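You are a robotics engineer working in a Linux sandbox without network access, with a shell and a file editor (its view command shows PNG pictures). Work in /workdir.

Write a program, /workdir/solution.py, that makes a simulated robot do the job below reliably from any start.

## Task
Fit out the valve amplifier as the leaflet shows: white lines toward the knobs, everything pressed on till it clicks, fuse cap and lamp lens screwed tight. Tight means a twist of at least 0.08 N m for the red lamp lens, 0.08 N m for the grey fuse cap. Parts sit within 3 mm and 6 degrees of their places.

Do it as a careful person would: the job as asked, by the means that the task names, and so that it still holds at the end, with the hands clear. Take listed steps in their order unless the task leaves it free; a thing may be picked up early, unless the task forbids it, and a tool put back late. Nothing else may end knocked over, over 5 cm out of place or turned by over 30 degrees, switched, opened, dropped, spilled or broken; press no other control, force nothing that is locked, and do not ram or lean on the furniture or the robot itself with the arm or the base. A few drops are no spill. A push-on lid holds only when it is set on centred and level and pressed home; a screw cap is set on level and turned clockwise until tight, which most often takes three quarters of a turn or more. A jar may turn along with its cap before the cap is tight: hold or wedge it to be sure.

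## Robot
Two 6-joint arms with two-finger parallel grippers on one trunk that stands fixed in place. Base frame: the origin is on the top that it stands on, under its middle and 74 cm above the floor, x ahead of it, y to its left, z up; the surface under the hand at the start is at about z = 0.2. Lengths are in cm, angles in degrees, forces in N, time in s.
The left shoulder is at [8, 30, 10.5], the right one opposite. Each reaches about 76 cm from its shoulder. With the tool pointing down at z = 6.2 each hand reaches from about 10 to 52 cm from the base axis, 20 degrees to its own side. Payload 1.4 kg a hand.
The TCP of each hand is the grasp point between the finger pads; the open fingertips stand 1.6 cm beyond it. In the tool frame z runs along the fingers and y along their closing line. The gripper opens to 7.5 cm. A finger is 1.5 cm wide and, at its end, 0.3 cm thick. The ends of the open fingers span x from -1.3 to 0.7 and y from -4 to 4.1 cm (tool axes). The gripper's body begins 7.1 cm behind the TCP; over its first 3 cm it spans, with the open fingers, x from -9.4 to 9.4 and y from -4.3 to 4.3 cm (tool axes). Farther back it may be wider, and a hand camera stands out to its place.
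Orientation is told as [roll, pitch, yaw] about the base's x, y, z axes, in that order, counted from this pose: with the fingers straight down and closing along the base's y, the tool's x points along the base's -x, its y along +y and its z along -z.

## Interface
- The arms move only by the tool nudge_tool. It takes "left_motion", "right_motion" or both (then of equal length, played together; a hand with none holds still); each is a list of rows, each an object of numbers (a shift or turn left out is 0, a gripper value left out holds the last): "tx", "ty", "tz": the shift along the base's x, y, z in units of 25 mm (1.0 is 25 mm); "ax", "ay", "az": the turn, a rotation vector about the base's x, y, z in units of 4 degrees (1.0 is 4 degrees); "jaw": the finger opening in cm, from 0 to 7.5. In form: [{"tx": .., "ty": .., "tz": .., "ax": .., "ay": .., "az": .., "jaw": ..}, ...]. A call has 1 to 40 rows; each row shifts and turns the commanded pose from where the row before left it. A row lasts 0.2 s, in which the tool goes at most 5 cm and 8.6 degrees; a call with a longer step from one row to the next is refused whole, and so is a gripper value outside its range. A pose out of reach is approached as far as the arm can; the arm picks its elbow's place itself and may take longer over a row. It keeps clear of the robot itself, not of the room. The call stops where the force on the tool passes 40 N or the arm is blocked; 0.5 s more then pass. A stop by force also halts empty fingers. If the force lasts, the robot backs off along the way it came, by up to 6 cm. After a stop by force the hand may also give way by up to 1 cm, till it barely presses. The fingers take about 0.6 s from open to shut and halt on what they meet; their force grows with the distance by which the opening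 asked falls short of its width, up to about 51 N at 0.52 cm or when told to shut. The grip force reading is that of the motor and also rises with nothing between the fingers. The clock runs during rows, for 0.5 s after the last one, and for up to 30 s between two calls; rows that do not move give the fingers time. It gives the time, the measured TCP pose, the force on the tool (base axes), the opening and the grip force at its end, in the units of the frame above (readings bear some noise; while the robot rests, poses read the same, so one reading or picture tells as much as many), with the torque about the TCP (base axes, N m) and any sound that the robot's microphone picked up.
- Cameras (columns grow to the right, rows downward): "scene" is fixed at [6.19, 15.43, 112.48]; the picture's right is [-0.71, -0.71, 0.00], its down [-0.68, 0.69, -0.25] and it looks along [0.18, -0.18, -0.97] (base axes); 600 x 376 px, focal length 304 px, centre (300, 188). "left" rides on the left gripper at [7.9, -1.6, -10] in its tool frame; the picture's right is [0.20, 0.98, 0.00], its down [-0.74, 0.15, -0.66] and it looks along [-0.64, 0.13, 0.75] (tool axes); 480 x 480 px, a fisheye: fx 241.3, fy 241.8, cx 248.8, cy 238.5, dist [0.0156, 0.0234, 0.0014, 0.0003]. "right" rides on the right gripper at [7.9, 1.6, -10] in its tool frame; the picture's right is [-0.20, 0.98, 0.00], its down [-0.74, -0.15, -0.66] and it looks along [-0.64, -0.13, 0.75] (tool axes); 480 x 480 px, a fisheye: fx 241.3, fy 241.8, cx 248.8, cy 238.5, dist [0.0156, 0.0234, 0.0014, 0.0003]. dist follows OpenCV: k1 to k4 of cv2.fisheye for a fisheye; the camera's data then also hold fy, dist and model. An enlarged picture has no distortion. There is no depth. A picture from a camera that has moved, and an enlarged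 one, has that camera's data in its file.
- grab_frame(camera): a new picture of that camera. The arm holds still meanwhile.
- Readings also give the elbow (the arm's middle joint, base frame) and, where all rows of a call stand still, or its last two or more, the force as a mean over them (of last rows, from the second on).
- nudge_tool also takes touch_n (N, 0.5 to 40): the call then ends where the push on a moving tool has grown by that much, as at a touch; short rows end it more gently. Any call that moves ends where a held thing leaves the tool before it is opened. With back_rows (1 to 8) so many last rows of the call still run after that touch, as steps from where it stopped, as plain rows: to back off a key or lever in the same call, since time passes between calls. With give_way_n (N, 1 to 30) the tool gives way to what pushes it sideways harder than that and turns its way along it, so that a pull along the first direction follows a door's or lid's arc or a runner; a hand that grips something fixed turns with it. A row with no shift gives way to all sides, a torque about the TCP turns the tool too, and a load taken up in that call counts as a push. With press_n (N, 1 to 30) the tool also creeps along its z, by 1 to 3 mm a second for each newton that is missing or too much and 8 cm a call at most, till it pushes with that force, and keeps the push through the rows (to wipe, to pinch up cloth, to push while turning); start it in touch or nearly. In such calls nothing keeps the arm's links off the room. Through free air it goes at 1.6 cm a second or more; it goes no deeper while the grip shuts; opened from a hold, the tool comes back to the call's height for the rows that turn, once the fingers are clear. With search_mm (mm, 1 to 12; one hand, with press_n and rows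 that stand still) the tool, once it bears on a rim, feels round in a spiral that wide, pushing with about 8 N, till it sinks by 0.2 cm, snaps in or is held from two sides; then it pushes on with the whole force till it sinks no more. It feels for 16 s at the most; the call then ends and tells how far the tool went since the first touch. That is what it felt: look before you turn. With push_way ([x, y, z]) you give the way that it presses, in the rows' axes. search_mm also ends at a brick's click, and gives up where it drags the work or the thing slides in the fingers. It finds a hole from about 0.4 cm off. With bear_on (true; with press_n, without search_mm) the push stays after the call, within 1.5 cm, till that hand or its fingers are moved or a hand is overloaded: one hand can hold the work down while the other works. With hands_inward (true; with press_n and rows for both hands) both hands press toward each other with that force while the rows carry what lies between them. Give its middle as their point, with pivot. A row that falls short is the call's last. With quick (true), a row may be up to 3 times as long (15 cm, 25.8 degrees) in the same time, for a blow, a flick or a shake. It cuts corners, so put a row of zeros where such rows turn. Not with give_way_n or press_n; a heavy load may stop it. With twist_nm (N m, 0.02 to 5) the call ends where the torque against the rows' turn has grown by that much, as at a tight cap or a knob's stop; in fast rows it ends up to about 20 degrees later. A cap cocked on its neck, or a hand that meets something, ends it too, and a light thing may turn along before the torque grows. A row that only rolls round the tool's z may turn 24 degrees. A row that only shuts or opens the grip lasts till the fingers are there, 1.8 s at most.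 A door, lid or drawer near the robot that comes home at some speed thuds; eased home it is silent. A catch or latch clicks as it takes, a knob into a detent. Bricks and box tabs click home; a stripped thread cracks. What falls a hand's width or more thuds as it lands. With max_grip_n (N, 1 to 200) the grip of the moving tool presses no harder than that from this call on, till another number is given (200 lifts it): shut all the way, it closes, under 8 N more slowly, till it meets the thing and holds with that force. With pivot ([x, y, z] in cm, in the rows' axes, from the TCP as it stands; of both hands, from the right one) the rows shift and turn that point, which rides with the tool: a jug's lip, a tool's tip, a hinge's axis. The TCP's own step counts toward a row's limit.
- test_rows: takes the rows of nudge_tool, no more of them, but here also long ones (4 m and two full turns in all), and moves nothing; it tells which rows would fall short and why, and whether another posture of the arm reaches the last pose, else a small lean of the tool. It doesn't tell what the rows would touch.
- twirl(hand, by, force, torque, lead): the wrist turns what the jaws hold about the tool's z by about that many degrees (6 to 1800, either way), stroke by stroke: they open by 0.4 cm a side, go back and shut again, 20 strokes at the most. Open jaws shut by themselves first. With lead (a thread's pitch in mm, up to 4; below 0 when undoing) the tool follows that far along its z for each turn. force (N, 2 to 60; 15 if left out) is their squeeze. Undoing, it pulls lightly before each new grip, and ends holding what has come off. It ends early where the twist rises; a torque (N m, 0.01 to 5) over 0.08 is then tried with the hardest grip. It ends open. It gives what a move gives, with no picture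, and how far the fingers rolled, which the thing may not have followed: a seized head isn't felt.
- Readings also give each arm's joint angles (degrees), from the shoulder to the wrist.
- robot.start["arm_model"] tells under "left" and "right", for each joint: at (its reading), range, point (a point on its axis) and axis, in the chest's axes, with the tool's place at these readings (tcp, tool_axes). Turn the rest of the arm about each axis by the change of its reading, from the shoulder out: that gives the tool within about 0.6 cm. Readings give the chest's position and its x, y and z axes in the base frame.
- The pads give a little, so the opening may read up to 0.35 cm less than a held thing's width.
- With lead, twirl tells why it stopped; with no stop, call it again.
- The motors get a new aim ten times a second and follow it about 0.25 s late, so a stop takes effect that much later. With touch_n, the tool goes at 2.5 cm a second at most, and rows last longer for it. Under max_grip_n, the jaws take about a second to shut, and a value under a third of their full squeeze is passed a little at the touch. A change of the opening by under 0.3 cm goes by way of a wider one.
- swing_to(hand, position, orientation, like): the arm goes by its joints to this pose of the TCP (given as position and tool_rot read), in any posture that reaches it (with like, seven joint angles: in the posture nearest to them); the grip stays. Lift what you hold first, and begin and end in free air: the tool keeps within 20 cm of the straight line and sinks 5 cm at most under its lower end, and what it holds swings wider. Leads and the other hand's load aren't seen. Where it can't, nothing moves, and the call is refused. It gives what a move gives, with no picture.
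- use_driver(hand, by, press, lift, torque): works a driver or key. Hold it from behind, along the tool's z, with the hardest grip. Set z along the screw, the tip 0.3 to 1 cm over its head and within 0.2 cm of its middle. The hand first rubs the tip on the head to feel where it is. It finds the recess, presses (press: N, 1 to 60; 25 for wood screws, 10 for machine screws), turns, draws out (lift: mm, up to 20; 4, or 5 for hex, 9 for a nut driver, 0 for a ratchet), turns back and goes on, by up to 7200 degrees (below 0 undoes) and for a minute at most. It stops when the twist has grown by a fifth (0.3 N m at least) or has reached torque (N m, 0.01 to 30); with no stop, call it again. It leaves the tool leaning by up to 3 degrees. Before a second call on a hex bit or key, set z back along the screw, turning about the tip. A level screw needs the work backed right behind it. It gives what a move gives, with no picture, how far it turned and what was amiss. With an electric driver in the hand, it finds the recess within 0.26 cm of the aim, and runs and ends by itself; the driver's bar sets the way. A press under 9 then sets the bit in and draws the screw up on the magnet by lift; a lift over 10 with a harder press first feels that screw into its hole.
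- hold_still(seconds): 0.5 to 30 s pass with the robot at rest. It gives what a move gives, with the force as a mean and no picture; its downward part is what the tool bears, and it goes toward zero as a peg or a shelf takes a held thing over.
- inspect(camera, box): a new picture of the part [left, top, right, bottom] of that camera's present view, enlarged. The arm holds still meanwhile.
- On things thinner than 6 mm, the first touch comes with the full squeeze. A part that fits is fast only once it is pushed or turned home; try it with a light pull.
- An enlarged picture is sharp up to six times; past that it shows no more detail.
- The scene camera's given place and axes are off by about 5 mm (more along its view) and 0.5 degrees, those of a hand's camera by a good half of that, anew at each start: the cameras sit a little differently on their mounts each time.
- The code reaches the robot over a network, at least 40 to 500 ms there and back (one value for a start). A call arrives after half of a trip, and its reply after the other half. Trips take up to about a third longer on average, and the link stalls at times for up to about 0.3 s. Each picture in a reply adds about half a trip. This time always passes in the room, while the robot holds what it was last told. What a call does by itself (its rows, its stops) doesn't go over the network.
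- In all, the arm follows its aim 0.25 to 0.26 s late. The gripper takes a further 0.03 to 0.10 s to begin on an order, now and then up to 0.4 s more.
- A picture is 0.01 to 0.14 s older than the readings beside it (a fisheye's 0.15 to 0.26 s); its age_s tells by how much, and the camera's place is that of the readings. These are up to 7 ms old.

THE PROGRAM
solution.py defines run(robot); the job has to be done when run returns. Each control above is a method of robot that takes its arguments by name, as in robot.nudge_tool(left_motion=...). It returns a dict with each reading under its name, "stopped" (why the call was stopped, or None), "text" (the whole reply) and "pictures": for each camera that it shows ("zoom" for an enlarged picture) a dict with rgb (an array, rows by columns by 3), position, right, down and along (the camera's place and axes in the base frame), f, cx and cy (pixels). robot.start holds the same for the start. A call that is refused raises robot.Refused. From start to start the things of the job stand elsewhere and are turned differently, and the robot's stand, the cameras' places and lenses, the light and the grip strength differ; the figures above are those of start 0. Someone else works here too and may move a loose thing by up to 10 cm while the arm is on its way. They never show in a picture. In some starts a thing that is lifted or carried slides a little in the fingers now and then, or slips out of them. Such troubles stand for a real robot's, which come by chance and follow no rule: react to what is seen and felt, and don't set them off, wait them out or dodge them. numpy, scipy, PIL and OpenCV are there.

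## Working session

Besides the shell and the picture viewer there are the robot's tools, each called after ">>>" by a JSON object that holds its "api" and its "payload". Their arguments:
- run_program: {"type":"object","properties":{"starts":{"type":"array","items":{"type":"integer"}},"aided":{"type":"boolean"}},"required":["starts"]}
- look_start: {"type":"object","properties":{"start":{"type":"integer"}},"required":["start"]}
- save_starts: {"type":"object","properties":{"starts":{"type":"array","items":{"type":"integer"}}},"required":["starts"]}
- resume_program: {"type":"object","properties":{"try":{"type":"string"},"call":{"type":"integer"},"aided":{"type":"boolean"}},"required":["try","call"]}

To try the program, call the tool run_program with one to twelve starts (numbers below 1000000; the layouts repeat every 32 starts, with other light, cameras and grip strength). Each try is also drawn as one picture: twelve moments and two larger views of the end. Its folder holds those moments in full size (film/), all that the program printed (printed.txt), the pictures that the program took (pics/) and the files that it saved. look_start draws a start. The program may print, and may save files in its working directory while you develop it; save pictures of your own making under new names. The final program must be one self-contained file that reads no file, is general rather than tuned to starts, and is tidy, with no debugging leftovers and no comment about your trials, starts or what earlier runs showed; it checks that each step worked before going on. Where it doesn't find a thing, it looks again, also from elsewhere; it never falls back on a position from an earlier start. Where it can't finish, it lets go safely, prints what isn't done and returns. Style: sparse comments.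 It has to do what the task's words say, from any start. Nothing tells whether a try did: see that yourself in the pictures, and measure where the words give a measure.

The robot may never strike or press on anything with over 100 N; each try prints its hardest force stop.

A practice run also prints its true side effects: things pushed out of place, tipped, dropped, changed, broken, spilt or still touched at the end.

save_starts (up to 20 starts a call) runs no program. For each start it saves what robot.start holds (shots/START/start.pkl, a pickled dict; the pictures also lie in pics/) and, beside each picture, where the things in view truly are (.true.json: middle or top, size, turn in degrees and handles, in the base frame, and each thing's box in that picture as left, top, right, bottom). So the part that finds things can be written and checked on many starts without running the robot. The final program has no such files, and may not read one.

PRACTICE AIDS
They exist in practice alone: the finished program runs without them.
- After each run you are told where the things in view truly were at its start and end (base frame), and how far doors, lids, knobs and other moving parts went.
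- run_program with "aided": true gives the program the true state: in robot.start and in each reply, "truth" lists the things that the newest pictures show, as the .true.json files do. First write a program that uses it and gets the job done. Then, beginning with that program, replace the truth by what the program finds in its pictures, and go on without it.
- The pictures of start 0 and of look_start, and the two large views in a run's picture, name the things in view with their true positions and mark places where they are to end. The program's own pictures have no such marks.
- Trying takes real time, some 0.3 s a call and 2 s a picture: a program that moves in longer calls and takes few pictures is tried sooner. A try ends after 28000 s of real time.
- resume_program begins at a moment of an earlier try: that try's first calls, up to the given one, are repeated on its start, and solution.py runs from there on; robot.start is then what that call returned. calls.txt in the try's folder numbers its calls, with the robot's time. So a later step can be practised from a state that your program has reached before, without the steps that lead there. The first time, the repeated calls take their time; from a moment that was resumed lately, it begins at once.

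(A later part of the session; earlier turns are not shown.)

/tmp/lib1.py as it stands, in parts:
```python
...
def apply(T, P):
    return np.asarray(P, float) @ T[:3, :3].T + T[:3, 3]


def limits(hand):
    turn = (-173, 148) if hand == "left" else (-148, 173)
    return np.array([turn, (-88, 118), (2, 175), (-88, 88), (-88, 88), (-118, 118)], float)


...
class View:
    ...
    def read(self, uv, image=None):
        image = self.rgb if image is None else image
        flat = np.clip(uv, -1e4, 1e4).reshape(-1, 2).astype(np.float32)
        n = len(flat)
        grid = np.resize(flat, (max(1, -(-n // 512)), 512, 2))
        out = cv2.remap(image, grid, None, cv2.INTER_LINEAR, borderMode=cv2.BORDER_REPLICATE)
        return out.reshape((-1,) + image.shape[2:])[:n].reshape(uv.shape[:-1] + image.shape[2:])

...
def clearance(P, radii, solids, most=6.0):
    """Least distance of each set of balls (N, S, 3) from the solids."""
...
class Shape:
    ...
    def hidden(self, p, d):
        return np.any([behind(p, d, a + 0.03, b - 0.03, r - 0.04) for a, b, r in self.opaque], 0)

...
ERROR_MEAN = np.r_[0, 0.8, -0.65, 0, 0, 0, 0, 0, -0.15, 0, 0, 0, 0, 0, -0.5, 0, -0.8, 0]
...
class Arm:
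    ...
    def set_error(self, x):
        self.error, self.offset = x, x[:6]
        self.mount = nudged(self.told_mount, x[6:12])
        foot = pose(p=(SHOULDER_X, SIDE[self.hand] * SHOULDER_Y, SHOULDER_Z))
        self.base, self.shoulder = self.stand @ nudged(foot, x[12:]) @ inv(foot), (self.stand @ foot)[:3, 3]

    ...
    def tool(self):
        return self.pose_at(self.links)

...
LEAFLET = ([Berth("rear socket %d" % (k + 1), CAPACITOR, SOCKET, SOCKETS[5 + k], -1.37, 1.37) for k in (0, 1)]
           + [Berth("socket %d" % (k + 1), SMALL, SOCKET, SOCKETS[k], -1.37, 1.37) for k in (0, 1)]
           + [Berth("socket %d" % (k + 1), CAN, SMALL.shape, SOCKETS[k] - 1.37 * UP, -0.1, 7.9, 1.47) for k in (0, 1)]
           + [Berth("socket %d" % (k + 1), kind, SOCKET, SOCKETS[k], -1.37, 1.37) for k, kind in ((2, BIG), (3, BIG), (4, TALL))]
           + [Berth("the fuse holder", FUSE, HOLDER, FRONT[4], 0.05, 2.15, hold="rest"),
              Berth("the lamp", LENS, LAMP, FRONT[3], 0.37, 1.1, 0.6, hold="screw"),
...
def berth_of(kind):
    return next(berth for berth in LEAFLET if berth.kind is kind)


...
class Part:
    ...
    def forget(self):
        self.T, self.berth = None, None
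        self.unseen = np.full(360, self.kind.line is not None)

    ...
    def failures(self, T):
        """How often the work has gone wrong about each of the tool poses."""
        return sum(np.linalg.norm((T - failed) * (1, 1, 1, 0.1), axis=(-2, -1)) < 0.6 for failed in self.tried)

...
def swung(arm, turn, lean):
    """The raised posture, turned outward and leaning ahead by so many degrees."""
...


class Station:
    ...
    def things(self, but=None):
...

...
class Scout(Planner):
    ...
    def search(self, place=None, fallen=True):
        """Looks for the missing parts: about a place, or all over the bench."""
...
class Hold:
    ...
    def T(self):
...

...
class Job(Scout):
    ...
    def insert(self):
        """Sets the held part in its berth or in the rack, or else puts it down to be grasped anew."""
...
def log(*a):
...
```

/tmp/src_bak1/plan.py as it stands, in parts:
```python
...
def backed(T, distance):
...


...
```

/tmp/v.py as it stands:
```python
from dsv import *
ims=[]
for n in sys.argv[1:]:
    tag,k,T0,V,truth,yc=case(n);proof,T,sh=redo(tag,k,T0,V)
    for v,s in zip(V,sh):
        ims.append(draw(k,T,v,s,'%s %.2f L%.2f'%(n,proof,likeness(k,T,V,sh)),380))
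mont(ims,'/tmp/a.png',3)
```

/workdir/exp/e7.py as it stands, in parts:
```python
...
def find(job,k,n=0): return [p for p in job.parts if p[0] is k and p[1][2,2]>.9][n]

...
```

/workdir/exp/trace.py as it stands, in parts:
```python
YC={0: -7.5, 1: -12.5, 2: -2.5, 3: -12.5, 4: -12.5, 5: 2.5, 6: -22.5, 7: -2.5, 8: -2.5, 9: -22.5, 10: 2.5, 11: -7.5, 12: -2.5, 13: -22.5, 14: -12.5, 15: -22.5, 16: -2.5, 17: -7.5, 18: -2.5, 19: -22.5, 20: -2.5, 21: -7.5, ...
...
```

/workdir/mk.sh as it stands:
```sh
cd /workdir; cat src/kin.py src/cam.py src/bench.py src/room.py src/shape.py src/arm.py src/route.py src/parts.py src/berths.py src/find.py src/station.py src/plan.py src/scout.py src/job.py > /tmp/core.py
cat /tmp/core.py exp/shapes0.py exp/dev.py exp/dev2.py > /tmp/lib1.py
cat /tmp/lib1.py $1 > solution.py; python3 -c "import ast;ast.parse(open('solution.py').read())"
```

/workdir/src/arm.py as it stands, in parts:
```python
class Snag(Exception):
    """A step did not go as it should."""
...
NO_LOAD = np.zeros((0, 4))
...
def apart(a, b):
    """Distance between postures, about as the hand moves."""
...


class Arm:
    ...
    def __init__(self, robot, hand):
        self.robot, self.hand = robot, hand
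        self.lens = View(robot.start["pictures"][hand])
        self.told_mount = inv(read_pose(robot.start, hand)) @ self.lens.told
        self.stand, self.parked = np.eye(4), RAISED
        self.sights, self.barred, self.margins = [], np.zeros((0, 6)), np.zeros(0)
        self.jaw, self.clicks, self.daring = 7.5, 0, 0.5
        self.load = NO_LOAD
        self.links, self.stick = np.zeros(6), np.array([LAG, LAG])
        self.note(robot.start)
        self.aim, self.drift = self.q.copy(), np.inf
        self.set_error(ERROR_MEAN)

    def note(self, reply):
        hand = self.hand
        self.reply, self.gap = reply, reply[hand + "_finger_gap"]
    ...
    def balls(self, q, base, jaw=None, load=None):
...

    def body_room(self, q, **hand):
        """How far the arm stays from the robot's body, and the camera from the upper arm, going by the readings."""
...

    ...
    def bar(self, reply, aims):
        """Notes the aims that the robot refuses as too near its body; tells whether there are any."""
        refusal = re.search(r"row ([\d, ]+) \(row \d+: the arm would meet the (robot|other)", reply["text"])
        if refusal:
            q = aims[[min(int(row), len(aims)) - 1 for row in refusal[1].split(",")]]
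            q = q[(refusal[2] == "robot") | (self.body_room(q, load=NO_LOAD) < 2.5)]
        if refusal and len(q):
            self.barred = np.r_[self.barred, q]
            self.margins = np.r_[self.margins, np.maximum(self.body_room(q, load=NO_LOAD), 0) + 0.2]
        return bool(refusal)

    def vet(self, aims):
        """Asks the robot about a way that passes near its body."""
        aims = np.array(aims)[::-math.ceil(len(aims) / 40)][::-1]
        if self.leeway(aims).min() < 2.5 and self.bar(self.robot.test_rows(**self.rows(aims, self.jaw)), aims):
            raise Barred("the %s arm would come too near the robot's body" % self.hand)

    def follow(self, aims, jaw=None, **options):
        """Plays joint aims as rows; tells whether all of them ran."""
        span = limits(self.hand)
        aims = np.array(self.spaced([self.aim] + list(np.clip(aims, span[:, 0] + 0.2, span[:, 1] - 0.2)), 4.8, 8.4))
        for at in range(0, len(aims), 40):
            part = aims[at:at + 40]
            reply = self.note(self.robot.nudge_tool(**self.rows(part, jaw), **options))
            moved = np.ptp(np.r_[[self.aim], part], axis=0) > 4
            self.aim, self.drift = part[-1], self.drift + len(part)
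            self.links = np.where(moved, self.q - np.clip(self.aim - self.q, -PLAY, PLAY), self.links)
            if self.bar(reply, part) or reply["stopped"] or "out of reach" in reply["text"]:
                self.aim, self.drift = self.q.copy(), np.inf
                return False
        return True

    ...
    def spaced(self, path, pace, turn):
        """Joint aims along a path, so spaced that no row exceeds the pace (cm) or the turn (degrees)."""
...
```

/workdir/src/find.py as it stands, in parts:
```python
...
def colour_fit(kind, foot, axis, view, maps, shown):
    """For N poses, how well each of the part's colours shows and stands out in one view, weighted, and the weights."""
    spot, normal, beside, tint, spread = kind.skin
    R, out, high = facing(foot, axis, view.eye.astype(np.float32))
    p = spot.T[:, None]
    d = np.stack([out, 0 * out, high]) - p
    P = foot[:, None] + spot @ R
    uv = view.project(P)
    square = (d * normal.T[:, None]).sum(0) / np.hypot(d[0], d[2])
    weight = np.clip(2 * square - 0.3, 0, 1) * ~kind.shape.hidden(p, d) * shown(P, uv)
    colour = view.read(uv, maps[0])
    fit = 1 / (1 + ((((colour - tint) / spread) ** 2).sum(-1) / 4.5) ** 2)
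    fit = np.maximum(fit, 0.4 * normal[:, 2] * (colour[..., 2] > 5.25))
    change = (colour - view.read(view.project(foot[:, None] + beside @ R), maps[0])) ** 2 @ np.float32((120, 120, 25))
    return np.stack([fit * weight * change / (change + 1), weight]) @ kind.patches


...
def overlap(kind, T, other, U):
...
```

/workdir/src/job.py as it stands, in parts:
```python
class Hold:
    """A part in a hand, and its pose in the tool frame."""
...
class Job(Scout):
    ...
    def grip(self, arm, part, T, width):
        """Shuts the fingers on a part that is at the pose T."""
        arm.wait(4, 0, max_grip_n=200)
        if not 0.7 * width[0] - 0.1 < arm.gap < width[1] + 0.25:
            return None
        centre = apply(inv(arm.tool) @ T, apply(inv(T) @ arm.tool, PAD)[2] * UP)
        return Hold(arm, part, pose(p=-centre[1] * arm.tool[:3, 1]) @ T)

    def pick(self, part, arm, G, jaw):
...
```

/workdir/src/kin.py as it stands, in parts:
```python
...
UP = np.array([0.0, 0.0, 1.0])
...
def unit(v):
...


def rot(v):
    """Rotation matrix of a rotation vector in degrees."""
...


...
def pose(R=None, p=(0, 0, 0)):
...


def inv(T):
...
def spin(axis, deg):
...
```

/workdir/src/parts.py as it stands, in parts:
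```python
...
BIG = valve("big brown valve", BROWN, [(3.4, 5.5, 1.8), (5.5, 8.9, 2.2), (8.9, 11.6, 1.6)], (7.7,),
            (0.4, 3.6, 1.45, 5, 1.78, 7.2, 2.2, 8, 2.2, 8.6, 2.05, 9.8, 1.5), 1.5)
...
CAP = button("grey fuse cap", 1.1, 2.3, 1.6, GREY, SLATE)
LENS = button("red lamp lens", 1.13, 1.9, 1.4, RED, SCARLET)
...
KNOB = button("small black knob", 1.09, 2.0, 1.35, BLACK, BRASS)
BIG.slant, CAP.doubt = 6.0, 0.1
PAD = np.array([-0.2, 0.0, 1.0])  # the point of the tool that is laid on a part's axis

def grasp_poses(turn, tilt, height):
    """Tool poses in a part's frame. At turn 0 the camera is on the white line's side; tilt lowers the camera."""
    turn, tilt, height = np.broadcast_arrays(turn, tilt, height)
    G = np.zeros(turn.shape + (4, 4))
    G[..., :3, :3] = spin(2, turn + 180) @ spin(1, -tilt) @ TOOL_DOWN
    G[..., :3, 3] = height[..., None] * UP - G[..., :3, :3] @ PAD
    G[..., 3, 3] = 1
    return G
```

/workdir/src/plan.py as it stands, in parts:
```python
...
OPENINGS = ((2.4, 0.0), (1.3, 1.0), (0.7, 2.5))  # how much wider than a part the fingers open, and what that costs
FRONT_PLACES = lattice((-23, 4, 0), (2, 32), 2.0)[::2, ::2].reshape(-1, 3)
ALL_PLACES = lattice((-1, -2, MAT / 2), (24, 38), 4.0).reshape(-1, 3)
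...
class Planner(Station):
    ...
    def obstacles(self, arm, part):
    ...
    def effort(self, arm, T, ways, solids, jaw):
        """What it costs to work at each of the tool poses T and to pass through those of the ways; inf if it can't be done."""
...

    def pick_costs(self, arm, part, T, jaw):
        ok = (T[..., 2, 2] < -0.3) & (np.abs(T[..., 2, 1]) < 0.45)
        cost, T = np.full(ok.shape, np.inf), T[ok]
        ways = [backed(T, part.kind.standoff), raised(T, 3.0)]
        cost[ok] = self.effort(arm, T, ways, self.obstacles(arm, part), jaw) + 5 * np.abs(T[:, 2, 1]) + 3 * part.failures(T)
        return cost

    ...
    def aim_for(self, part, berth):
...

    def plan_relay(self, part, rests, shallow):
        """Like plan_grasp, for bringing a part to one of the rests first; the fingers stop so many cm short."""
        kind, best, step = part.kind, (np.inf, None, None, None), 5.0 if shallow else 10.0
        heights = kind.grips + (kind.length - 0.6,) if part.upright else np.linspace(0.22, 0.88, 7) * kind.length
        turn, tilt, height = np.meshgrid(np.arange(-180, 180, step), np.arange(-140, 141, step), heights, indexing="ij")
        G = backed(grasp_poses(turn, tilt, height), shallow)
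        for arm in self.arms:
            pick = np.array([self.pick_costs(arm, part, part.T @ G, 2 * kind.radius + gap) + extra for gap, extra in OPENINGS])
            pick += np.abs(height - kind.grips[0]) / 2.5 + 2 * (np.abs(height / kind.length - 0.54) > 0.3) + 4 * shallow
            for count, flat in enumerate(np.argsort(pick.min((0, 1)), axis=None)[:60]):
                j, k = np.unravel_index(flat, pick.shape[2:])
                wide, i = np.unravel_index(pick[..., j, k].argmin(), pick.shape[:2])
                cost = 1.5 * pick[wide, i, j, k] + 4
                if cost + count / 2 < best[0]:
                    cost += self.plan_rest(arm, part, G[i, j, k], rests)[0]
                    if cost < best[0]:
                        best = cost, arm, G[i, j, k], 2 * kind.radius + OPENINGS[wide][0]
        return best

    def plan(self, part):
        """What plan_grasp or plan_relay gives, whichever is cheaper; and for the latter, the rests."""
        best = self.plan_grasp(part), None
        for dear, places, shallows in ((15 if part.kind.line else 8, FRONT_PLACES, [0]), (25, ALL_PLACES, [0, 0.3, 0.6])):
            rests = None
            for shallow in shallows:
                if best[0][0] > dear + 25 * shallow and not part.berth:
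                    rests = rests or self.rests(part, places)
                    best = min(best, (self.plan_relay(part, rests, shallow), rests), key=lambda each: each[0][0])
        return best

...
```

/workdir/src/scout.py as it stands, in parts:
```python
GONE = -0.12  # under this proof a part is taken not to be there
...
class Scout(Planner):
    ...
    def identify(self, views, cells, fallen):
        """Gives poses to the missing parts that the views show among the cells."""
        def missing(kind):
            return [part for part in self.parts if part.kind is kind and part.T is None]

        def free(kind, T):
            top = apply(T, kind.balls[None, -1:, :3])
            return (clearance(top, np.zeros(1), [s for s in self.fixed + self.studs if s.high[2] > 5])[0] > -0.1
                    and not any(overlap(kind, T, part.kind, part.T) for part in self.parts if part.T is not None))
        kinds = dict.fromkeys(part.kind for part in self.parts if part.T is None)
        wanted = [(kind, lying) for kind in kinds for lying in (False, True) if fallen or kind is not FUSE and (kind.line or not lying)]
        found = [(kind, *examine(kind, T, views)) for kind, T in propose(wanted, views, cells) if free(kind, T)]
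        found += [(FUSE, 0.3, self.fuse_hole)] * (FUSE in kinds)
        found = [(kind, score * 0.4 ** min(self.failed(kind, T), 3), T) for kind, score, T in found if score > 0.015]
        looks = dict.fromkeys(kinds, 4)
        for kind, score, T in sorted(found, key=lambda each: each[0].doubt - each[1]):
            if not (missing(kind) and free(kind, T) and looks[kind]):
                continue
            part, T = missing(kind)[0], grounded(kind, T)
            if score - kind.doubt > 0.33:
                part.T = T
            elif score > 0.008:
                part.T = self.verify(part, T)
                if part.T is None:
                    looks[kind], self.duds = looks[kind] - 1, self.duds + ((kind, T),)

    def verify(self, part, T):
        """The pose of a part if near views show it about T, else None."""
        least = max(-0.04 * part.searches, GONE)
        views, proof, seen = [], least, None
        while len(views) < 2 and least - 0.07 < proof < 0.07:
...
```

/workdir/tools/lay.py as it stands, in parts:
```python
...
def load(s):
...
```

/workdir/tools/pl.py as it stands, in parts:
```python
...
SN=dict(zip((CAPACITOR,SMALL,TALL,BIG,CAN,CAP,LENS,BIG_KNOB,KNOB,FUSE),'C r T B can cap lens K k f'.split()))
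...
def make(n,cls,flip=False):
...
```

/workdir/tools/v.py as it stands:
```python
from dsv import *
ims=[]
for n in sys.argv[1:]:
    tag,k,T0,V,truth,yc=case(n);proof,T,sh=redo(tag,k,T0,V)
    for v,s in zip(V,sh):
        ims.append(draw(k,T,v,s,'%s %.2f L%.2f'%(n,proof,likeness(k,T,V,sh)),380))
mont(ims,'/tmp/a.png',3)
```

>>> {"api": "resume_program", "payload": {"try": "037_start163", "call": 297}}

```text
start 163: the program ran to its end; ended at 513 s after 132 calls; force stops 0; side effects: none; picture: runs/038_start163/film.png
truly, at the start (base frame, cm): blue can capacitor middle [38.2, 16.9, 5.0], turned -84.0 degrees; blue can capacitor middle [39.3, 24.6, 4.6], turned 31.0 degrees; small red valve middle [33.0, 24.9, 4.1], turned 31.0 degrees; small red valve middle [15.0, 15.5, 3.9], turned -95.0 degrees; screening can middle [13.1, -38.0, 4.3], turned -66.0 degrees; screening can middle [49.8, -40.5, 4.4], turned 7.0 degrees; big brown valve middle [58.9, 20.8, 2.0], turned 83.0 degrees; big brown valve middle [13.0, 6.6, 2.0], turned -4.0 degrees; tall black valve middle [53.3, 12.3, 1.7], turned 97.0 degrees; grey fuse cap middle [43.9, -39.4, 1.3], turned 149.0 degrees; red lamp lens middle [14.8, -27.9, 1.0], turned 11.0 degrees; big cream knob middle [44.3, -56.0, 1.0], turned -157.0 degrees; small black knob middle [10.5, -12.6, 1.0], turned 26.0 degrees; small black knob middle [35.0, -41.2, 1.2], turned 84.0 degrees; black test lead middle [20.1, -54.5, 0.4]; clamp bridge middle [39.0, 34.5, 0.6], turned -93.0 degrees
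truly, at the end (base frame, cm): white cartridge fuse middle [25.4, 10.5, 1.8], turned 90.0 degrees; blue can capacitor middle [42.8, -9.5, 10.8], turned -90.0 degrees; blue can capacitor middle [42.8, -15.5, 10.8], turned -88.0 degrees; small red valve middle [35.8, 0.1, 10.3], turned -89.0 degrees; small red valve middle [35.8, -5.9, 10.3], turned -91.0 degrees; screening can middle [13.1, -38.0, 4.3], turned -66.0 degrees; screening can middle [35.8, 0.1, 10.5], turned 57.0 degrees; big brown valve middle [58.9, 20.8, 2.0], turned 83.0 degrees; big brown valve middle [13.0, 6.6, 2.0], turned -4.0 degrees; tall black valve middle [53.3, 12.3, 1.7], turned 97.0 degrees; grey fuse cap middle [43.9, -39.4, 1.3], turned 149.0 degrees; big cream knob middle [44.3, -56.0, 1.0], turned -157.0 degrees; small black knob middle [10.5, -12.6, 1.0], turned 26.0 degrees; small black knob middle [35.0, -41.2, 1.2], turned 84.0 degrees; amplifier chassis middle [35.0, -12.5, 6.6], turned -90.0 degrees; yellow gear middle [25.0, 28.2, 0.9], turned 90.0 degrees
left 21
right 152
```

```bash
cd /workdir; python3 - <<'E'
import pickle,numpy as np,glob
np.set_printoptions(precision=1,suppress=True,linewidth=200)
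o=pickle.load(open(sorted(glob.glob('runs/*163/probe.pkl'))[-1],'rb'))
for hand in('left','right'):
    L=[x for x in o if x[0]==hand]
    for x in [x for i,x in enumerate(L) if i<8 or 25 not in x[8]][:34]: print(hand[0],'%d %d %.1f'%x[1:4],np.round(x[4][1]),'m%.0f'%x[5].min(),x[6],'%.1f'%x[7],[b for b in x[8] if b>22],(x[9] or '')[-9:])
E
```

```text
l 55 90 7.9 [-73.  65.  60. -36. -50.  -5.] m31 [2.2 0.  0.1 0.3] -0.2 [23, 24, 25, 26, 27] other arm
l 55 85 7.9 [-73.  63.  57. -23. -50. -12.] m27 [ 1.9 -0.2  0.1  0.2] -0.2 [23, 24, 25, 26, 27] other arm
l 55 85 7.2 [-73.  64.  57. -24. -50. -12.] m27 [ 1.9 -0.2  0.   0.2] -0.2 [23, 24, 25, 26, 27] other arm
l 55 85 6.4 [-73.  65.  58. -25. -50. -12.] m28 [ 1.9 -0.2 -0.2  0.1] -0.1 [23, 24, 25, 26, 27] other arm
l 60 75 7.9 [-75.  61.  52.  -2. -41. -20.] m19 [ 0.7 -0.6 -0.6 -0.2] 0.1 [23, 24, 25, 26, 27] other arm
l 60 90 7.9 [-74.  62.  66. -39. -44.  -5.] m37 [ 1.4 -0.6 -0.4 -0.4] -0.3 [23, 24, 25, 26, 27] other arm
l 60 70 7.9 [-75.  64.  41.  12. -39. -24.] m5 [ 0.8 -0.7 -0.6 -0.2] -0.1 [23, 24, 25, 26, 27] other arm
l 60 80 7.9 [-74.  60.  59. -15. -43. -15.] m28 [ 0.9 -0.7 -0.5 -0.2] 0.1 [23, 24, 25, 26, 27] other arm
r 115 10 7.9 [-40. -34. 136.  76.  -5. -27.] m1 [0.9 1.  1.3 1.5] 1.6 [] 
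r 105 5 7.2 [-44. -30. 136.  76.  -3. -33.] m1 [1.  0.8 1.1 1.2] 2.1 [] 
r 110 5 7.2 [-43. -29. 136.  76.  -3. -29.] m1 [1.2 0.8 1.4 1.5] 1.9 [] 
r 115 5 7.2 [-43. -29. 136.  76.  -3. -25.] m2 [1.5 0.8 1.5 1.7] 1.8 [] 
r 110 10 7.9 [-40. -34. 136.  76.  -6. -32.] m1 [0.7 0.8 1.  1.2] 1.7 [] 
r 95 0 6.4 [-49. -26. 136.  76.  -1. -38.] m1 [1.1 0.6 0.9 0.9] 2.6 [] 
r 90 0 6.4 [-50. -26. 136.  76.  -1. -42.] m1 [0.9 0.5 0.6 0.7] 2.4 [] 
r 100 0 6.4 [-48. -25. 136.  76.  -1. -34.] m1 [1.3 0.5 1.2 1.2] 2.5 [] 
r 110 10 7.2 [-40. -34. 138.  74.  -6. -32.] m3 [0.7 0.5 1.  1.2] 1.0 [] 
r 115 10 7.2 [-40. -34. 138.  74.  -5. -27.] m3 [0.9 0.5 1.3 1.4] 0.9 [] 
r 105 0 6.4 [-47. -25. 136.  76.  -1. -31.] m2 [1.5 0.5 1.5 1.5] 2.1 [] 
r 105 10 7.2 [-41. -34. 138.  75.  -6. -36.] m2 [0.5 0.5 0.7 0.9] 1.4 [] 
r 115 15 7.9 [-37. -39. 138.  74.  -8. -30.] m2 [0.5 0.6 1.  1.3] 0.6 [] 
r 110 0 6.4 [-46. -24. 135.  75.  -1. -27.] m2 [1.7 0.4 1.7 1.7] 1.9 [] 
r 115 0 6.4 [-45. -24. 135.  75.  -1. -23.] m2 [1.9 0.4 1.3 1.8] 1.8 [] 
r 100 5 6.4 [-45. -30. 138.  75.  -4. -38.] m3 [0.7 0.3 0.7 0.8] 1.9 [] 
r 110 15 7.9 [-37. -39. 138.  75.  -9. -35.] m2 [0.3 0.3 0.7 1. ] 0.8 [] 
r 105 5 6.4 [-44. -30. 138.  74.  -3. -33.] m3 [0.9 0.2 1.  1.1] 1.4 [] 
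r 110 5 6.4 [-43. -29. 137.  74.  -3. -29.] m3 [1.1 0.2 1.4 1.4] 1.1 [] 
r 115 5 6.4 [-43. -29. 137.  74.  -3. -25.] m3 [1.4 0.2 1.2 1.7] 1.0 [] 
r 115 15 7.2 [-37. -39. 140.  73.  -8. -30.] m4 [0.2 0.2 0.8 1. ] -0.1 [] 
r 120 10 7.9 [-40. -34. 136.  75.  -4. -23.] m2 [1.2 0.2 0.7 1.3] 1.6 [] 
r 100 10 7.2 [-41. -34. 138.  75.  -7. -41.] m2 [0.4 0.2 0.5 0.7] 1.7 [] 
r 120 5 7.2 [-42. -29. 136.  75.  -2. -21.] m2 [1.7 0.2 0.7 1.2] 1.8 [] 
r -170 0 6.4 [-27. -26. 136.  76.  -1.  34.] m1 [1.  0.2 0.6 0.9] 1.5 [] 
r 115 10 6.4 [-40. -34. 140.  72.  -5. -27.] m5 [0.7 0.1 1.  1.3] 0.1 [] 
r 120 0 6.4 [-44. -24. 135.  75.  -1. -19.] m2 [1.6 0.1 0.6 1.1] 1.8 [] 
r 110 10 6.4 [-41. -34. 140.  73.  -6. -32.] m4 [0.5 0.1 0.8 1. ] 0.3 [] 
r 105 10 6.4 [-41. -34. 140.  73.  -6. -36.] m4 [0.3 0.1 0.5 0.7] 0.7 [] 
r 110 15 7.2 [-37. -39. 140.  73.  -9. -35.] m3 [0.  0.2 0.5 0.8] 0.2 [] 
r 115 20 7.9 [-33. -44. 140.  73. -11. -33.] m3 [0.  0.1 0.6 0.9] -0.3 [] 
r 120 15 7.9 [-37. -40. 138.  74.  -6. -25.] m3 [ 0.7 -0.   0.5  1.1] 0.6 [] 
r 105 15 7.9 [-37. -39. 138.  76. -10. -40.] m1 [ 0.1 -0.   0.4  0.8] 1.3 [] 
r 120 10 7.2 [-40. -34. 138.  74.  -4. -23.] m3 [ 1.1 -0.   0.5  1. ] 0.9 [] 
```

```bash
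cd /workdir; export OMP_NUM_THREADS=1; sh mk.sh exp/trace.py; ls /tmp/id | wc -l; (time python3 tools/id1.py) > /tmp/id_before.txt 2>&1; cat /tmp/id_before.txt; cat tools/dsv.py tools/ds.py tools/v.py
```

```text
225
Still running in the background as job /tmp/bash_jobs.1000/3c2672d37678 (pid 16581).
```

```bash
cd /workdir; cat > /tmp/e.py <<'E'
import sys; sys.path.insert(0,'tools'); from sub import sub
sub('src/arm.py','''        if refusal and len(q):
            self.barred = np.r_[self.barred, q]
            self.margins = np.r_[self.margins, np.maximum(self.body_room(q, load=NO_LOAD), 0) + 0.2]
        return bool(refusal)
''','''        if refusal and len(q):
            again = np.minimum((apart(q[:, None], self.barred) < 2).sum(1), 4)
            self.barred = np.r_[self.barred, q]
            self.margins = np.r_[self.margins, np.maximum(self.body_room(q, load=NO_LOAD), 0) + 0.2 * (1 + again)]
        return bool(refusal)

    def bounded(self, aims):
        span = limits(self.hand)
        return np.clip(aims, span[:, 0] + 0.2, span[:, 1] - 0.2)
''')
sub('src/arm.py','''        aims = np.array(aims)[::-math.ceil(len(aims) / 40)][::-1]''','''        aims = self.bounded(aims)[::-math.ceil(len(aims) / 40)][::-1]''')
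sub('src/arm.py','''        span = limits(self.hand)
        aims = np.array(self.spaced([self.aim] + list(np.clip(aims, span[:, 0] + 0.2, span[:, 1] - 0.2)), 4.8, 8.4))
''','''        aims = np.array(self.spaced([self.aim] + list(self.bounded(aims)), 4.8, 8.4))
''')
sub('src/arm.py','''                self.aim, self.drift = self.q.copy(), np.inf
                return False
''','''                self.aim, self.drift = self.q.copy(), np.inf
                if len(self.load) and "left the tool" in str(reply["stopped"]):
                    raise Snag("a part has slipped from the %s hand" % self.hand)
                return False
''')
sub('src/plan.py','''+ 5 * np.abs(T[:, 2, 1]) + 3 * part.failures(T)''','''+ 5 * np.abs(T[:, 2, 1]) + 3 * part.failures(T) ** 1.5''')
sub('src/parts.py','''BIG.slant, CAP.doubt = 6.0, 0.1''','''BIG.slant, CAP.doubt, LENS.doubt = 6.0, 0.1, 0.1''')
sub('src/find.py','''    weight = np.clip(2 * square - 0.3, 0, 1) * ~kind.shape.hidden(p, d) * shown(P, uv)
''','''    weight = np.clip(2 * square - 0.3, 0, 1) * ~kind.shape.hidden(p, d) * shown(P, uv)
    weight *= (normal[:, 2] < 1) | (axis[:, 2:] > 0.9)  # a metal top that does not face up mirrors the room
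''')
sub('src/scout.py','''        def free(kind, T):
            top = apply(T, kind.balls[None, -1:, :3])
            return (clearance(top, np.zeros(1), [s for s in self.fixed + self.studs if s.high[2] > 5])[0] > -0.1
                    and not any(overlap(kind, T, part.kind, part.T) for part in self.parts if part.T is not None))
''','''        def rivals(kind, T):
            return [part for part in self.parts if part.T is not None and overlap(kind, T, part.kind, part.T)]

        def free(kind, T):
            """Whether there is room for a part; what was taken for a small part may be a valve's base."""
            top = apply(T, kind.balls[None, -1:, :3])
            return (clearance(top, np.zeros(1), [s for s in self.fixed + self.studs if s.high[2] > 5])[0] > -0.1
                    and all(kind.line and part.kind.length < 3 and not part.berth for part in rivals(kind, T)))
''')
sub('src/scout.py','''            if score - kind.doubt > 0.33:
                part.T = T
            elif score > 0.008:
                part.T = self.verify(part, T)
                if part.T is None:
                    looks[kind], self.duds = looks[kind] - 1, self.duds + ((kind, T),)

    def verify(self, part, T):
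        """The pose of a part if near views show it about T, else None."""
        least = max(-0.04 * part.searches, GONE)
''','''            ousted = rivals(kind, T)
            if score - kind.doubt > 0.33 and not ousted:
                part.T = T
            elif score > (0.1 if ousted else 0.008):
                part.T = self.verify(part, T, 0.04 if ousted else max(-0.04 * part.searches, GONE))
                if part.T is None:
                    ousted, looks[kind], self.duds = [], looks[kind] - 1, self.duds + ((kind, T),)
                for rival in ousted:
                    rival.forget()

    def verify(self, part, T, least):
        """The pose of a part if near views show it about T with more than the least proof, else None."""
''')
E
python3 /tmp/e.py; cat tools/dsv.py tools/ds.py tools/v.py; cat /tmp/id_before.txt
```

```text
from sv import *
from PIL import Image,ImageDraw
IDX=pickle.load(open('/tmp/ds/index','rb'))
def case(name):
    tag,k,T0,views,truth,yc=pickle.load(open('/tmp/ds/%s.pkl'%name,'rb'));return tag,KN[k],T0,uncast(name,[unpack(v) for v in views]),truth,yc
def redo(tag,k,T0,views):
    return prove(k,T0,views,at_rest(k,T0,0.05,0.05,0.5),1.5) if tag=='pick' else scrutinise(k,T0,views)
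def draw(k,T,v,sh,txt,size=200,half=None):
    half=half or .6*k.length+1.8;p=v.patch(mid(k,T)+sh,half,size/2/half);im=np.clip(p.rgb,0,255).astype(np.uint8).copy()
    P,_,w=(a[0] for a in k.shape.outline(T[None,:3,3]+sh,T[None,:3,2],v.eye,.35))
    for uv,ok in zip(p.project(P[w>0]),v.sees(P[w>0])): cv2.circle(im,tuple(int(round(x)) for x in uv),0,(255,255,0) if ok else (255,0,255),-1)
    I=Image.fromarray(im);ImageDraw.Draw(I).text((1,1),txt,fill=(0,255,255));return np.array(I)
if __name__=='__main__':
    ims=[]
    for r in IDX:
        if r[5]<1.5 and r[4]<-.035 or r[5]>1.5 and r[4]>-.035:
            tag,k,T0,V,truth,yc=case(r[0]);proof,T,sh=redo(tag,k,T0,V)
            ims.append(draw(k,T,V[-1],sh[-1],'%s %s%d %s\n%.2f L%.2f e%.1f>%.1f'%(r[0],r[1][0],len(V),r[2],proof,likeness(k,T,V,sh),r[5],r[6]),176))
    mont(ims,'/tmp/a.png',8);print(len(ims))
# one small file per scrutinise call: /tmp/ds/N.pkl
from sv import *
import os
os.makedirs('/tmp/ds',exist_ok=True);idx=[]
for f in sorted(glob.glob('runs/*/views.pkl')):
    run=f[:-10];yc=ycof(run)
    if int(run[5:8])<24: continue
    for n,tag,views,a,truth in records(run,('pick','study','verify')):
        if len(a)<3 or len(a[2])!=3 or np.ndim(a[2][0]): continue
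        k=KN[a[0]];T0,(proof,T,sh)=a[1],a[2]
        name='%s_%d'%(run[5:].replace('start',''),n)
        e0,e1=tdist(k,T0,truth,yc),tdist(k,T,truth,yc)
        p='/tmp/ds/%s.pkl'%name
        if not os.path.exists(p): pickle.dump((tag,k.name,T0,views,truth,yc),open(p,'wb'))
        idx.append((name,tag,SN[k],T0[2,2]<.9,proof,np.linalg.norm(e0),np.linalg.norm(e1),len(views)))
pickle.dump(idx,open('/tmp/ds/index','wb'));print(len(idx))
for s in SN.values():
    for ly in (0,1):
        for tag in ('pick','study','verify'):
            R=[r for r in idx if r[2]==s and r[3]==ly and r[1]==tag]
            if R:
                P=sorted(r[4] for r in R if r[5]<1.5);N=sorted(r[4] for r in R if r[5]>=1.5)
                print(s,ly,tag,len(P),np.array(P[:5]),'med %.2f'%np.median(P or [0]),'| neg',len(N),np.array(N[-3:]))
from dsv import *
ims=[]
for n in sys.argv[1:]:
    tag,k,T0,V,truth,yc=case(n);proof,T,sh=redo(tag,k,T0,V)
    for v,s in zip(V,sh):
        ims.append(draw(k,T,v,s,'%s %.2f L%.2f'%(n,proof,likeness(k,T,V,sh)),380))
mont(ims,'/tmp/a.png',3)
```

```bash
cd /workdir; export OMP_NUM_THREADS=1; cat /tmp/id_before.txt; cp /tmp/id1.pkl /tmp/id1_before.pkl; sh mk.sh exp/trace.py; python3 tools/id5.py 037_161_184 C 10.7,35,2.7 -83,66 | grep -v "^\["; python3 tools/id5.py 037_161_90 C 10.7,35,2.7 -83,66| grep -v "^\["
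```

```text
225 1111 56
028_77_171 B [15. 37.  2.] t85 s0.00 rank3 f0.05 views3
028_77_293 B [15. 37.  2.] t85 s0.00 rank5 f0.08 views4
028_81_1026 cap [ 15. -34.   1.] t0 s0.00 rank10 f0.19 views5
028_81_104 cap [ 15. -34.   1.] t0 s0.12 rank2 f0.24 views6
028_81_1074 cap [ 15. -34.   1.] t0 s0.12 rank2 f0.14 views7
032_79_91 C [-4. 38.  2.] t90 s0.00 rank2 f0.16 views5
032_79_91 r [ 0. 35.  2.] t65 s0.00 rank2 f0.10 views4
032_79_91 r [23. 27.  4.] t0 s0.00 rank2 f0.10 views3
032_79_91 B [ 7. 37.  2.] t85 s0.00 rank8 f0.14 views4
032_83_93 C [ 3. 38.  2.] t91 s0.08 rank2 f0.15 views7
033_79_732 B [-10.  29.   4.] t82 s0.00 rank14 f0.04 views4
033_79_832 B [-10.  29.   4.] t82 s0.00 rank6 f0.03 views7
033_79_873 B [-10.  29.   4.] t82 s0.00 rank4 f0.05 views6
033_79_90 C [-4. 38.  2.] t90 s0.05 rank3 f0.11 views2
033_79_90 r [ 0. 35.  2.] t65 s0.00 rank1 f0.09 views4
033_79_90 r [23. 27.  4.] t0 s0.00 rank1 f0.09 views2
033_79_90 B [ 7. 37.  2.] t85 s0.00 rank9 f0.11 views2
033_93_119 can [ -4. -25.   4.] t0 s0.08 rank2 f0.12 views5
033_93_1574 can [ -4. -25.   4.] t0 s0.03 rank5 f0.15 views3
033_93_1889 k [  3. -27.   1.] t0 s0.04 rank5 f0.10 views5
033_93_201 k [  3. -27.   1.] t0 s0.00 rank5 f0.00 views3
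033_93_2165 k [  3. -27.   1.] t0 s0.08 rank2 f0.17 views5
033_93_2435 cap [ 15. -27.   1.] t0 s0.11 rank2 f0.14 views4
033_93_2435 k [  3. -27.   1.] t0 s0.05 rank6 f0.18 views4
033_93_2672 k [  3. -27.   1.] t0 s0.07 rank3 f0.10 views6
033_93_2724 k [  3. -27.   1.] t0 s0.06 rank5 f0.08 views4
033_93_275 r [-28.   6.   4.] t0 s0.00 rank7 f0.17 views4
033_93_275 can [ -4. -25.   4.] t0 s0.01 rank5 f0.08 views5
033_93_275 K [  4. -33.   1.] t0 s0.05 rank2 f0.13 views5
033_93_275 k [  3. -27.   1.] t0 s0.05 rank0 f0.00 views6
033_93_2775 cap [ 15. -27.   1.] t0 s0.13 rank2 f0.21 views3
033_93_445 can [ -4. -25.   4.] t0 s0.03 rank5 f0.15 views5
033_93_445 k [  3. -27.   1.] t0 s0.04 rank4 f0.09 views6
033_93_445 k [ 20. -31.   1.] t0 s0.05 rank4 f0.09 views4
033_93_588 can [ -4. -25.   4.] t0 s0.04 rank3 f0.09 views5
033_93_663 can [ -4. -25.   4.] t0 s0.02 rank7 f0.15 views5
033_93_663 k [  3. -27.   1.] t0 s0.04 rank4 f0.10 views3
033_93_663 k [ 20. -31.   1.] t0 s0.07 rank3 f0.10 views3
033_93_829 cap [ 15. -27.   1.] t0 s0.12 rank3 f0.15 views6
033_93_879 cap [ 15. -27.   1.] t0 s0.00 rank6 f0.08 views3
033_93_940 can [ -4. -25.   4.] t0 s0.00 rank6 f0.11 views5
033_93_940 k [  3. -27.   1.] t0 s0.06 rank2 f0.21 views3
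033_93_998 can [ -4. -25.   4.] t0 s0.04 rank5 f0.09 views6
033_93_998 k [  3. -27.   1.] t0 s0.04 rank1 f0.09 views5
033_95_187 r [-27.  34.   5.] t5 s0.00 rank1 f0.00 views2
033_95_410 r [-27.  34.   5.] t4 s0.00 rank6 f0.03 views2
033_95_456 r [-27.  34.   5.] t4 s0.00 rank5 f0.04 views1
033_95_489 r [-27.  34.   5.] t4 s0.00 rank5 f0.04 views2
033_95_90 r [-28.  33.   5.] t4 s0.00 rank5 f0.06 views1
033_98_92 k [ 14. -12.   1.] t0 s0.00 rank0 f0.00 views1
034_132_129 k [ 14. -16.   1.] t0 s0.04 rank0 f0.01 views1
037_170_187 r [-10.  35.   2.] t92 s0.00 rank1 f0.05 views5
037_170_374 r [-10.  35.   2.] t92 s0.00 rank2 f0.02 views4
037_170_420 r [-10.  35.   2.] t92 s0.00 rank5 f0.04 views3
037_170_469 r [-10.  35.   2.] t92 s0.00 rank4 f0.04 views5
037_170_93 T [-18.  22.   2.] t88 s0.13 rank3 f0.22 views7

real	14m5.505s
user	27m7.292s
sys	0m21.449s
C [10.8 33.8  4.6] az0 tilt0 -> C [11.  33.7  4.4] az54 tilt6 0.077
C [23.2 25.2  4.6] az0 tilt0 -> C [23.1 25.   4.8] az-75 tilt6 0.017
C [-30.8 -11.8   4.6] az0 tilt0 -> C [-30.9 -12.1   4.6] az-143 tilt2 0.012
C [-27.2  38.8   4.6] az0 tilt0 -> C [-27.6  38.7   4.7] az-179 tilt3 0.016
C [-23.2 -44.2   4.6] az0 tilt0 -> C [-23.  -44.6   4.4] az-46 tilt5 0.016
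C [ -2.2 -20.2   4.6] az0 tilt0 -> C [ -2.2 -20.9   4.6] az-61 tilt7 0.023
C [11.  35.5  2.6] az-69 tilt67 -> C [10.8 35.   2.5] az-83 tilt66 0.331
C [24.  25.5  1.8] az51 tilt90 -> C [23.9 25.5  1.7] az57 tilt90 0.016
C [22.  27.5  1.8] az17 tilt90 -> C [21.7 27.1  1.9] az25 tilt100 0.140
C [-24.  -41.5   1.8] az-86 tilt90 -> C [-23.8 -41.8   1.6] az-87 tilt87 0.121
C [-24.  -45.5   1.8] az-86 tilt90 -> C [-23.8 -45.6   1.5] az-87 tilt84 0.138
C [11.  34.5  1.8] az17 tilt90 -> C [10.9 34.7  1.9] az17 tilt80 0.077
C [13.  34.5  1.8] az171 tilt90 -> C [13.6 34.8  1.8] az-171 tilt97 0.064
C [11.  32.5  2.6] az86 tilt113 -> C [11.3 32.6  3.1] az98 tilt109 0.089
true C [10.8 34.9  2.6] az-83 tilt66 0.33366633583375105
C [10.8 33.8  4.6] az0 tilt0 -> C [10.5 33.2  4.7] az-86 tilt5 0.062
C [ -1.2 -21.8   4.6] az0 tilt0 -> C [ -1.8 -21.3   4.1] az-65 tilt4 0.035
C [23.2 25.2  4.6] az0 tilt0 -> C [22.6 25.   4.6] az-67 tilt7 0.051
C [-27.2  38.8   4.6] az0 tilt0 -> C [-27.6  38.7   4.7] az156 tilt4 0.018
can [15.2 34.2  4.4] az0 tilt0 -> can [14.9 34.1  4.1] az-134 tilt3 0.132
C [23.  26.5  1.8] az34 tilt90 -> C [23.2 26.6  1.2] az36 tilt90 0.383
C [11.  35.5  2.6] az-69 tilt67 -> C [10.8 35.   2.5] az-83 tilt66 0.348
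C [13.  34.5  1.8] az154 tilt90 -> C [13.2 34.6  2.1] az147 tilt95 0.095
C [-24.  -43.5   1.8] az-86 tilt90 -> C [-24.  -43.    1.9] az-89 tilt93 0.100
C [11.  33.5  1.8] az0 tilt90 -> C [11.  34.   2.3] az1 tilt87 0.095
C [10.  36.5  1.8] az-17 tilt90 -> C [10.1 36.8  1.9] az-15 tilt89 0.072
C [12.  32.5  2.6] az86 tilt113 -> C [11.5 32.6  2.9] az98 tilt114 0.119
C [13.  31.5  1.8] az137 tilt90 -> C [12.8 31.6  1.8] az122 tilt81 0.083
true C [10.8 34.9  2.5] az-83 tilt66 0.3482837807231243
```

```bash
cd /workdir; export OMP_NUM_THREADS=1; cat > /tmp/e.py <<'E'
import sys; sys.path.insert(0,'tools'); from sub import sub
sub('src/find.py','''    weight *= (normal[:, 2] < 1) | (axis[:, 2:] > 0.9)  # a metal top that does not face up mirrors the room
''','''    weight *= (normal[:, 2] < 1) | (axis[:, 2:] > 0.9) | (kind.length < 3)  # a bright top that does not face up mirrors the room
''')
sub('src/job.py','''        centre = apply(inv(arm.tool) @ T, apply(inv(T) @ arm.tool, PAD)[2] * UP)
        return Hold(arm, part, pose(p=-centre[1] * arm.tool[:3, 1]) @ T)
''','''        pads = arm.tool @ pose(p=PAD)
        held = inv(pads) @ T
        held = pose(rot(np.degrees(np.cross(held[:3, 2], unit(held[:3, 2] * (1, 0, 1)))))) @ held
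        held[1, 3] = 0
        return Hold(arm, part, pads @ held)
''')
sub('src/job.py','''"""Shuts the fingers on a part that is at the pose T."""''','''"""Shuts the fingers on a part that is at the pose T; they square and centre it."""''')
sub('src/plan.py','''    def pick_costs(self, arm, part, T, jaw):''','''    def pick_costs(self, arm, part, T, jaw, skew=False):''')
sub('src/plan.py','''        cost[ok] = self.effort(arm, T, ways, self.obstacles(arm, part), jaw) + 5 * np.abs(T[:, 2, 1]) + 3 * part.failures(T) ** 1.5
''','''        solids = self.obstacles(arm, None if skew else part)
        cost[ok] = self.effort(arm, T, ways, solids, jaw) + 5 * np.abs(T[:, 2, 1]) + 3 * part.failures(T) ** 1.5
''')
sub('src/plan.py','''    def plan_relay(self, part, rests, shallow):
        """Like plan_grasp, for bringing a part to one of the rests first; the fingers stop so many cm short."""
''','''    def plan_relay(self, part, rests, shallow, skew):
        """Like plan_grasp, for bringing a part to one of the rests first.

        The fingers stop so many cm short; they come so many degrees askew of a lying part and swing it round as they shut."""
''')
sub('src/plan.py','''        G = backed(grasp_poses(turn, tilt, height), shallow)
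        for arm in self.arms:
            pick = np.array([self.pick_costs(arm, part, part.T @ G, 2 * kind.radius + gap) + extra for gap, extra in OPENINGS])
''','''        G, askew = (backed(grasp_poses(turn, tilt, height, angle * part.T[2, :3]), shallow) for angle in (0, skew))
        jaws = [(7.5, 4.0)] if skew else [(2 * kind.radius + gap, extra) for gap, extra in OPENINGS]
        for arm in self.arms:
            pick = np.array([self.pick_costs(arm, part, part.T @ askew, jaw, skew) + extra for jaw, extra in jaws])
''')
sub('src/plan.py','''                        best = cost, arm, G[i, j, k], 2 * kind.radius + OPENINGS[wide][0]
''','''                        best = cost, arm, askew[i, j, k], jaws[wide][0]
''')
sub('src/plan.py','''        for dear, places, shallows in ((15 if part.kind.line else 8, FRONT_PLACES, [0]), (25, ALL_PLACES, [0, 0.3, 0.6])):
            rests = None
            for shallow in shallows:
                if best[0][0] > dear + 25 * shallow and not part.berth:
                    rests = rests or self.rests(part, places)
                    best = min(best, (self.plan_relay(part, rests, shallow), rests), key=lambda each: each[0][0])
''','''        makeshifts = [(25, 0, 0), (32, 0.3, 0), (40, 0.6, 0)] + [(45, 0, skew) for skew in (20, -20, 40, -40) if not part.upright]
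        for places, ways in ((FRONT_PLACES, [(15 if part.kind.line else 8, 0, 0)]), (ALL_PLACES, makeshifts)):
            rests = None
            for dear, *way in ways:
                if best[0][0] > dear and not part.berth:
                    rests = rests or self.rests(part, places)
                    best = min(best, (self.plan_relay(part, rests, *way), rests), key=lambda each: each[0][0])
''')
sub('src/parts.py','''def grasp_poses(turn, tilt, height):''','''def grasp_poses(turn, tilt, height, skew=(0, 0, 0)):''')
sub('src/parts.py','''    G[..., :3, :3] = spin(2, turn + 180) @''','''    G[..., :3, :3] = rot(skew) @ spin(2, turn + 180) @''')
E
python3 /tmp/e.py; sed -n 1,58p src/kin.py; sh mk.sh exp/trace.py; python3 tools/names.py
cat > tools/l8.py <<'E'
from pl import *
from multiprocessing import Pool
def lie(p,c,az):
    k=p.kind;R=spin(2,az)@spin(1,90-k.slant);p.T=pose(R,np.r_[c,k.radius-.03*k.slant+.05]-R[:,2]*k.length/2)
def skew_of(G): return round(math.degrees(math.asin(G[2,1])))
def one(n):
  rng=np.random.default_rng(n);o=[]
  for trial in range(8):
    st=make(n,Job)
    for a in st.arms: a.q=a.links=a.aim=a.parked=swung(a,95,0);a.set_error(ERROR_MEAN)
    p=rng.choice([p for p in st.parts if p.kind.length>4])
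    order=[b.kind for b in LEAFLET]
    st.parts=[x for x in st.parts if order.index(x.kind)>=order.index(p.kind)]
    m=p.middle
    for _ in range(200):
        c=m[:2]+rng.normal(size=2)*5;az=rng.uniform(-180,180);lie(p,c,az)
        if clearance(apply(p.T,p.kind.balls[None,:,:3]),p.kind.balls[:,3],st.things(p))[0]>0: break
    else: continue
    if n==1 and trial==0: p=next(x for x in st.parts if x.kind is BIG);c,az=np.array((29.8,28.3)),58;lie(p,c,az);st.parts=[p]
    t=time.process_time();st.aim_for(p,berth_of(p.kind));(cost,arm,G,jaw),rests=st.plan(p)
    o.append((n,SN[p.kind],np.round(c),np.round(c+(35,YC[n])),round(az),round(cost,1),arm and skew_of(G),round(time.process_time()-t)))
  return o
if __name__=='__main__':
  R=sum(Pool(2).map(one,[n for n in range(31) if n!=23],1),[])
  print(len(R))
  for r in R:
    if r[5]>40 or r[6]: print(*r)
E
time python3 tools/l8.py
```

```text
import copy
import math
import re
import numpy as np
import cv2
from scipy.linalg import block_diag
from scipy.optimize import least_squares
from scipy.spatial.transform import Rotation

UP = np.array([0.0, 0.0, 1.0])
TOOL_DOWN = np.diag([-1.0, 1.0, -1.0])
SIDE = {"left": 1.0, "right": -1.0}
UPPER, FORE, WRIST, ELBOW_KINK = 26.39, 25.23, 7.39, 13.78
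HAND = np.array([4.40, 0.0, 16.63])
SHOULDER_X, SHOULDER_Y, SHOULDER_Z, SHOULDER_OUT = 6.0, 30.0, 10.5, 2.0


def unit(v):
    v = np.asarray(v, float)
    return v / (np.linalg.norm(v, axis=-1, keepdims=True) + 1e-12)


def rot(v):
    """Rotation matrix of a rotation vector in degrees."""
    return Rotation.from_rotvec(np.radians(v)).as_matrix()


def rotvec(R):
    return np.degrees(Rotation.from_matrix(R).as_rotvec())


def pose(R=None, p=(0, 0, 0)):
    T = np.eye(4)
    if R is not None:
        T[:3, :3] = R
    T[:3, 3] = p
    return T


def inv(T):
    return pose(T[:3, :3].T, -T[:3, :3].T @ T[:3, 3])


def apply(T, P):
    return np.asarray(P, float) @ T[:3, :3].T + T[:3, 3]


def limits(hand):
    turn = (-173, 148) if hand == "left" else (-148, 173)
    return np.array([turn, (-88, 118), (2, 175), (-88, 88), (-88, 88), (-118, 118)], float)


def from_reading(hand, j):
    s = SIDE[hand]
    return np.array([-s * j[0], j[1], j[3], j[4], s * (j[5] - 90), s * j[6]])


def to_reading(hand, q):
undefined []
unused []
long []
229
0 can [ -4. -34.] [ 31. -41.] 38 inf None 3
3 can [ 23. -29.] [ 58. -42.] 102 24.5 39 2
7 can [ 17. -32.] [ 52. -35.] -12 inf None 2
7 C [ 1. 18.] [36. 15.] 177 inf None 3
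9 can [-17. -12.] [ 18. -34.] -44 inf None 2
10 r [-21.  29.] [14. 32.] -18 44.4 0 2
11 can [-16. -22.] [ 19. -29.] -150 32.4 39 3
11 can [-18. -17.] [ 17. -24.] -127 inf None 2
12 can [  0. -30.] [ 35. -32.] 61 19.4 40 4
13 can [ -3. -38.] [ 32. -61.] -22 17.8 -39 3
13 can [  4. -23.] [ 39. -45.] -65 17.8 20 3
14 can [-13. -20.] [ 22. -33.] 24 inf None 2
15 can [ 10. -21.] [ 45. -43.] 38 inf None 3
20 T [ 1. 18.] [36. 15.] -178 inf None 3
21 can [  3. -29.] [ 38. -36.] -35 21.4 39 3
25 can [-17. -11.] [ 18. -13.] -48 inf None 5
25 C [29. 25.] [64. 23.] 19 41.8 0 2
25 can [-22. -12.] [ 13. -15.] 8 inf None 5
26 can [ 13. -36.] [ 48. -48.] -28 inf None 3
27 can [ 15. -29.] [ 50. -51.] 44 inf None 3
real	3m0.094s
user	5m49.517s
sys	0m0.597s
```

```bash
cd /workdir; python3 - <<'E'
import glob,re
tot=0
for f in sorted(glob.glob('runs/*/log.txt')):
    if int(f[5:8])<24: continue
    L=open(f).read().split('\n');last='';picks=0
    for i,l in enumerate(L):
        if re.search(r'\]  pick ',l): last=l;picks+=1
        if re.search(r'\]   grip ',l): g=l
        if 'left the tool' in l:
            t=lambda s:int(s.split()[1][:-1])
            nxt=next((x for x in L[i:] if 'FOUND' in x),'')
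            print(f[5:-8],l.split()[0],last.split()[4:8],'dt',t(l)-t(g),'->',nxt.split('FOUND')[-1][:60])
    tot+=picks>10
print(tot)
E
```

```text
032_start65 [281 ['C[-25.1', '24.9', '1.8]L-30', 'left'] dt 4 ->  C[-24.4 26.0 1.9]L-280.00
033_start99 [683 ['T[-3.2', '23.0', '5.6]', 'right'] dt 4 ->  T?
034_start145 [250 ['C[-3.4', '23.0', '5.0]', 'right'] dt 6 ->  C[5.2 18.2 2.0]L10.00
037_start161 [239 ['C[-25.2', '24.7', '1.6]L-30', 'right'] dt 5 ->  C[-22.5 24.7 1.9]L-690.00 C?
037_start161 [715 ['B[17.0', '31.4', '1.8]L88', 'left'] dt 3 ->  C? B?
037_start161 [840 ['B[22.5', '30.9', '1.5]L77', 'left'] dt 3 ->  B[30.2 28.2 2.0]L570.00
57
```

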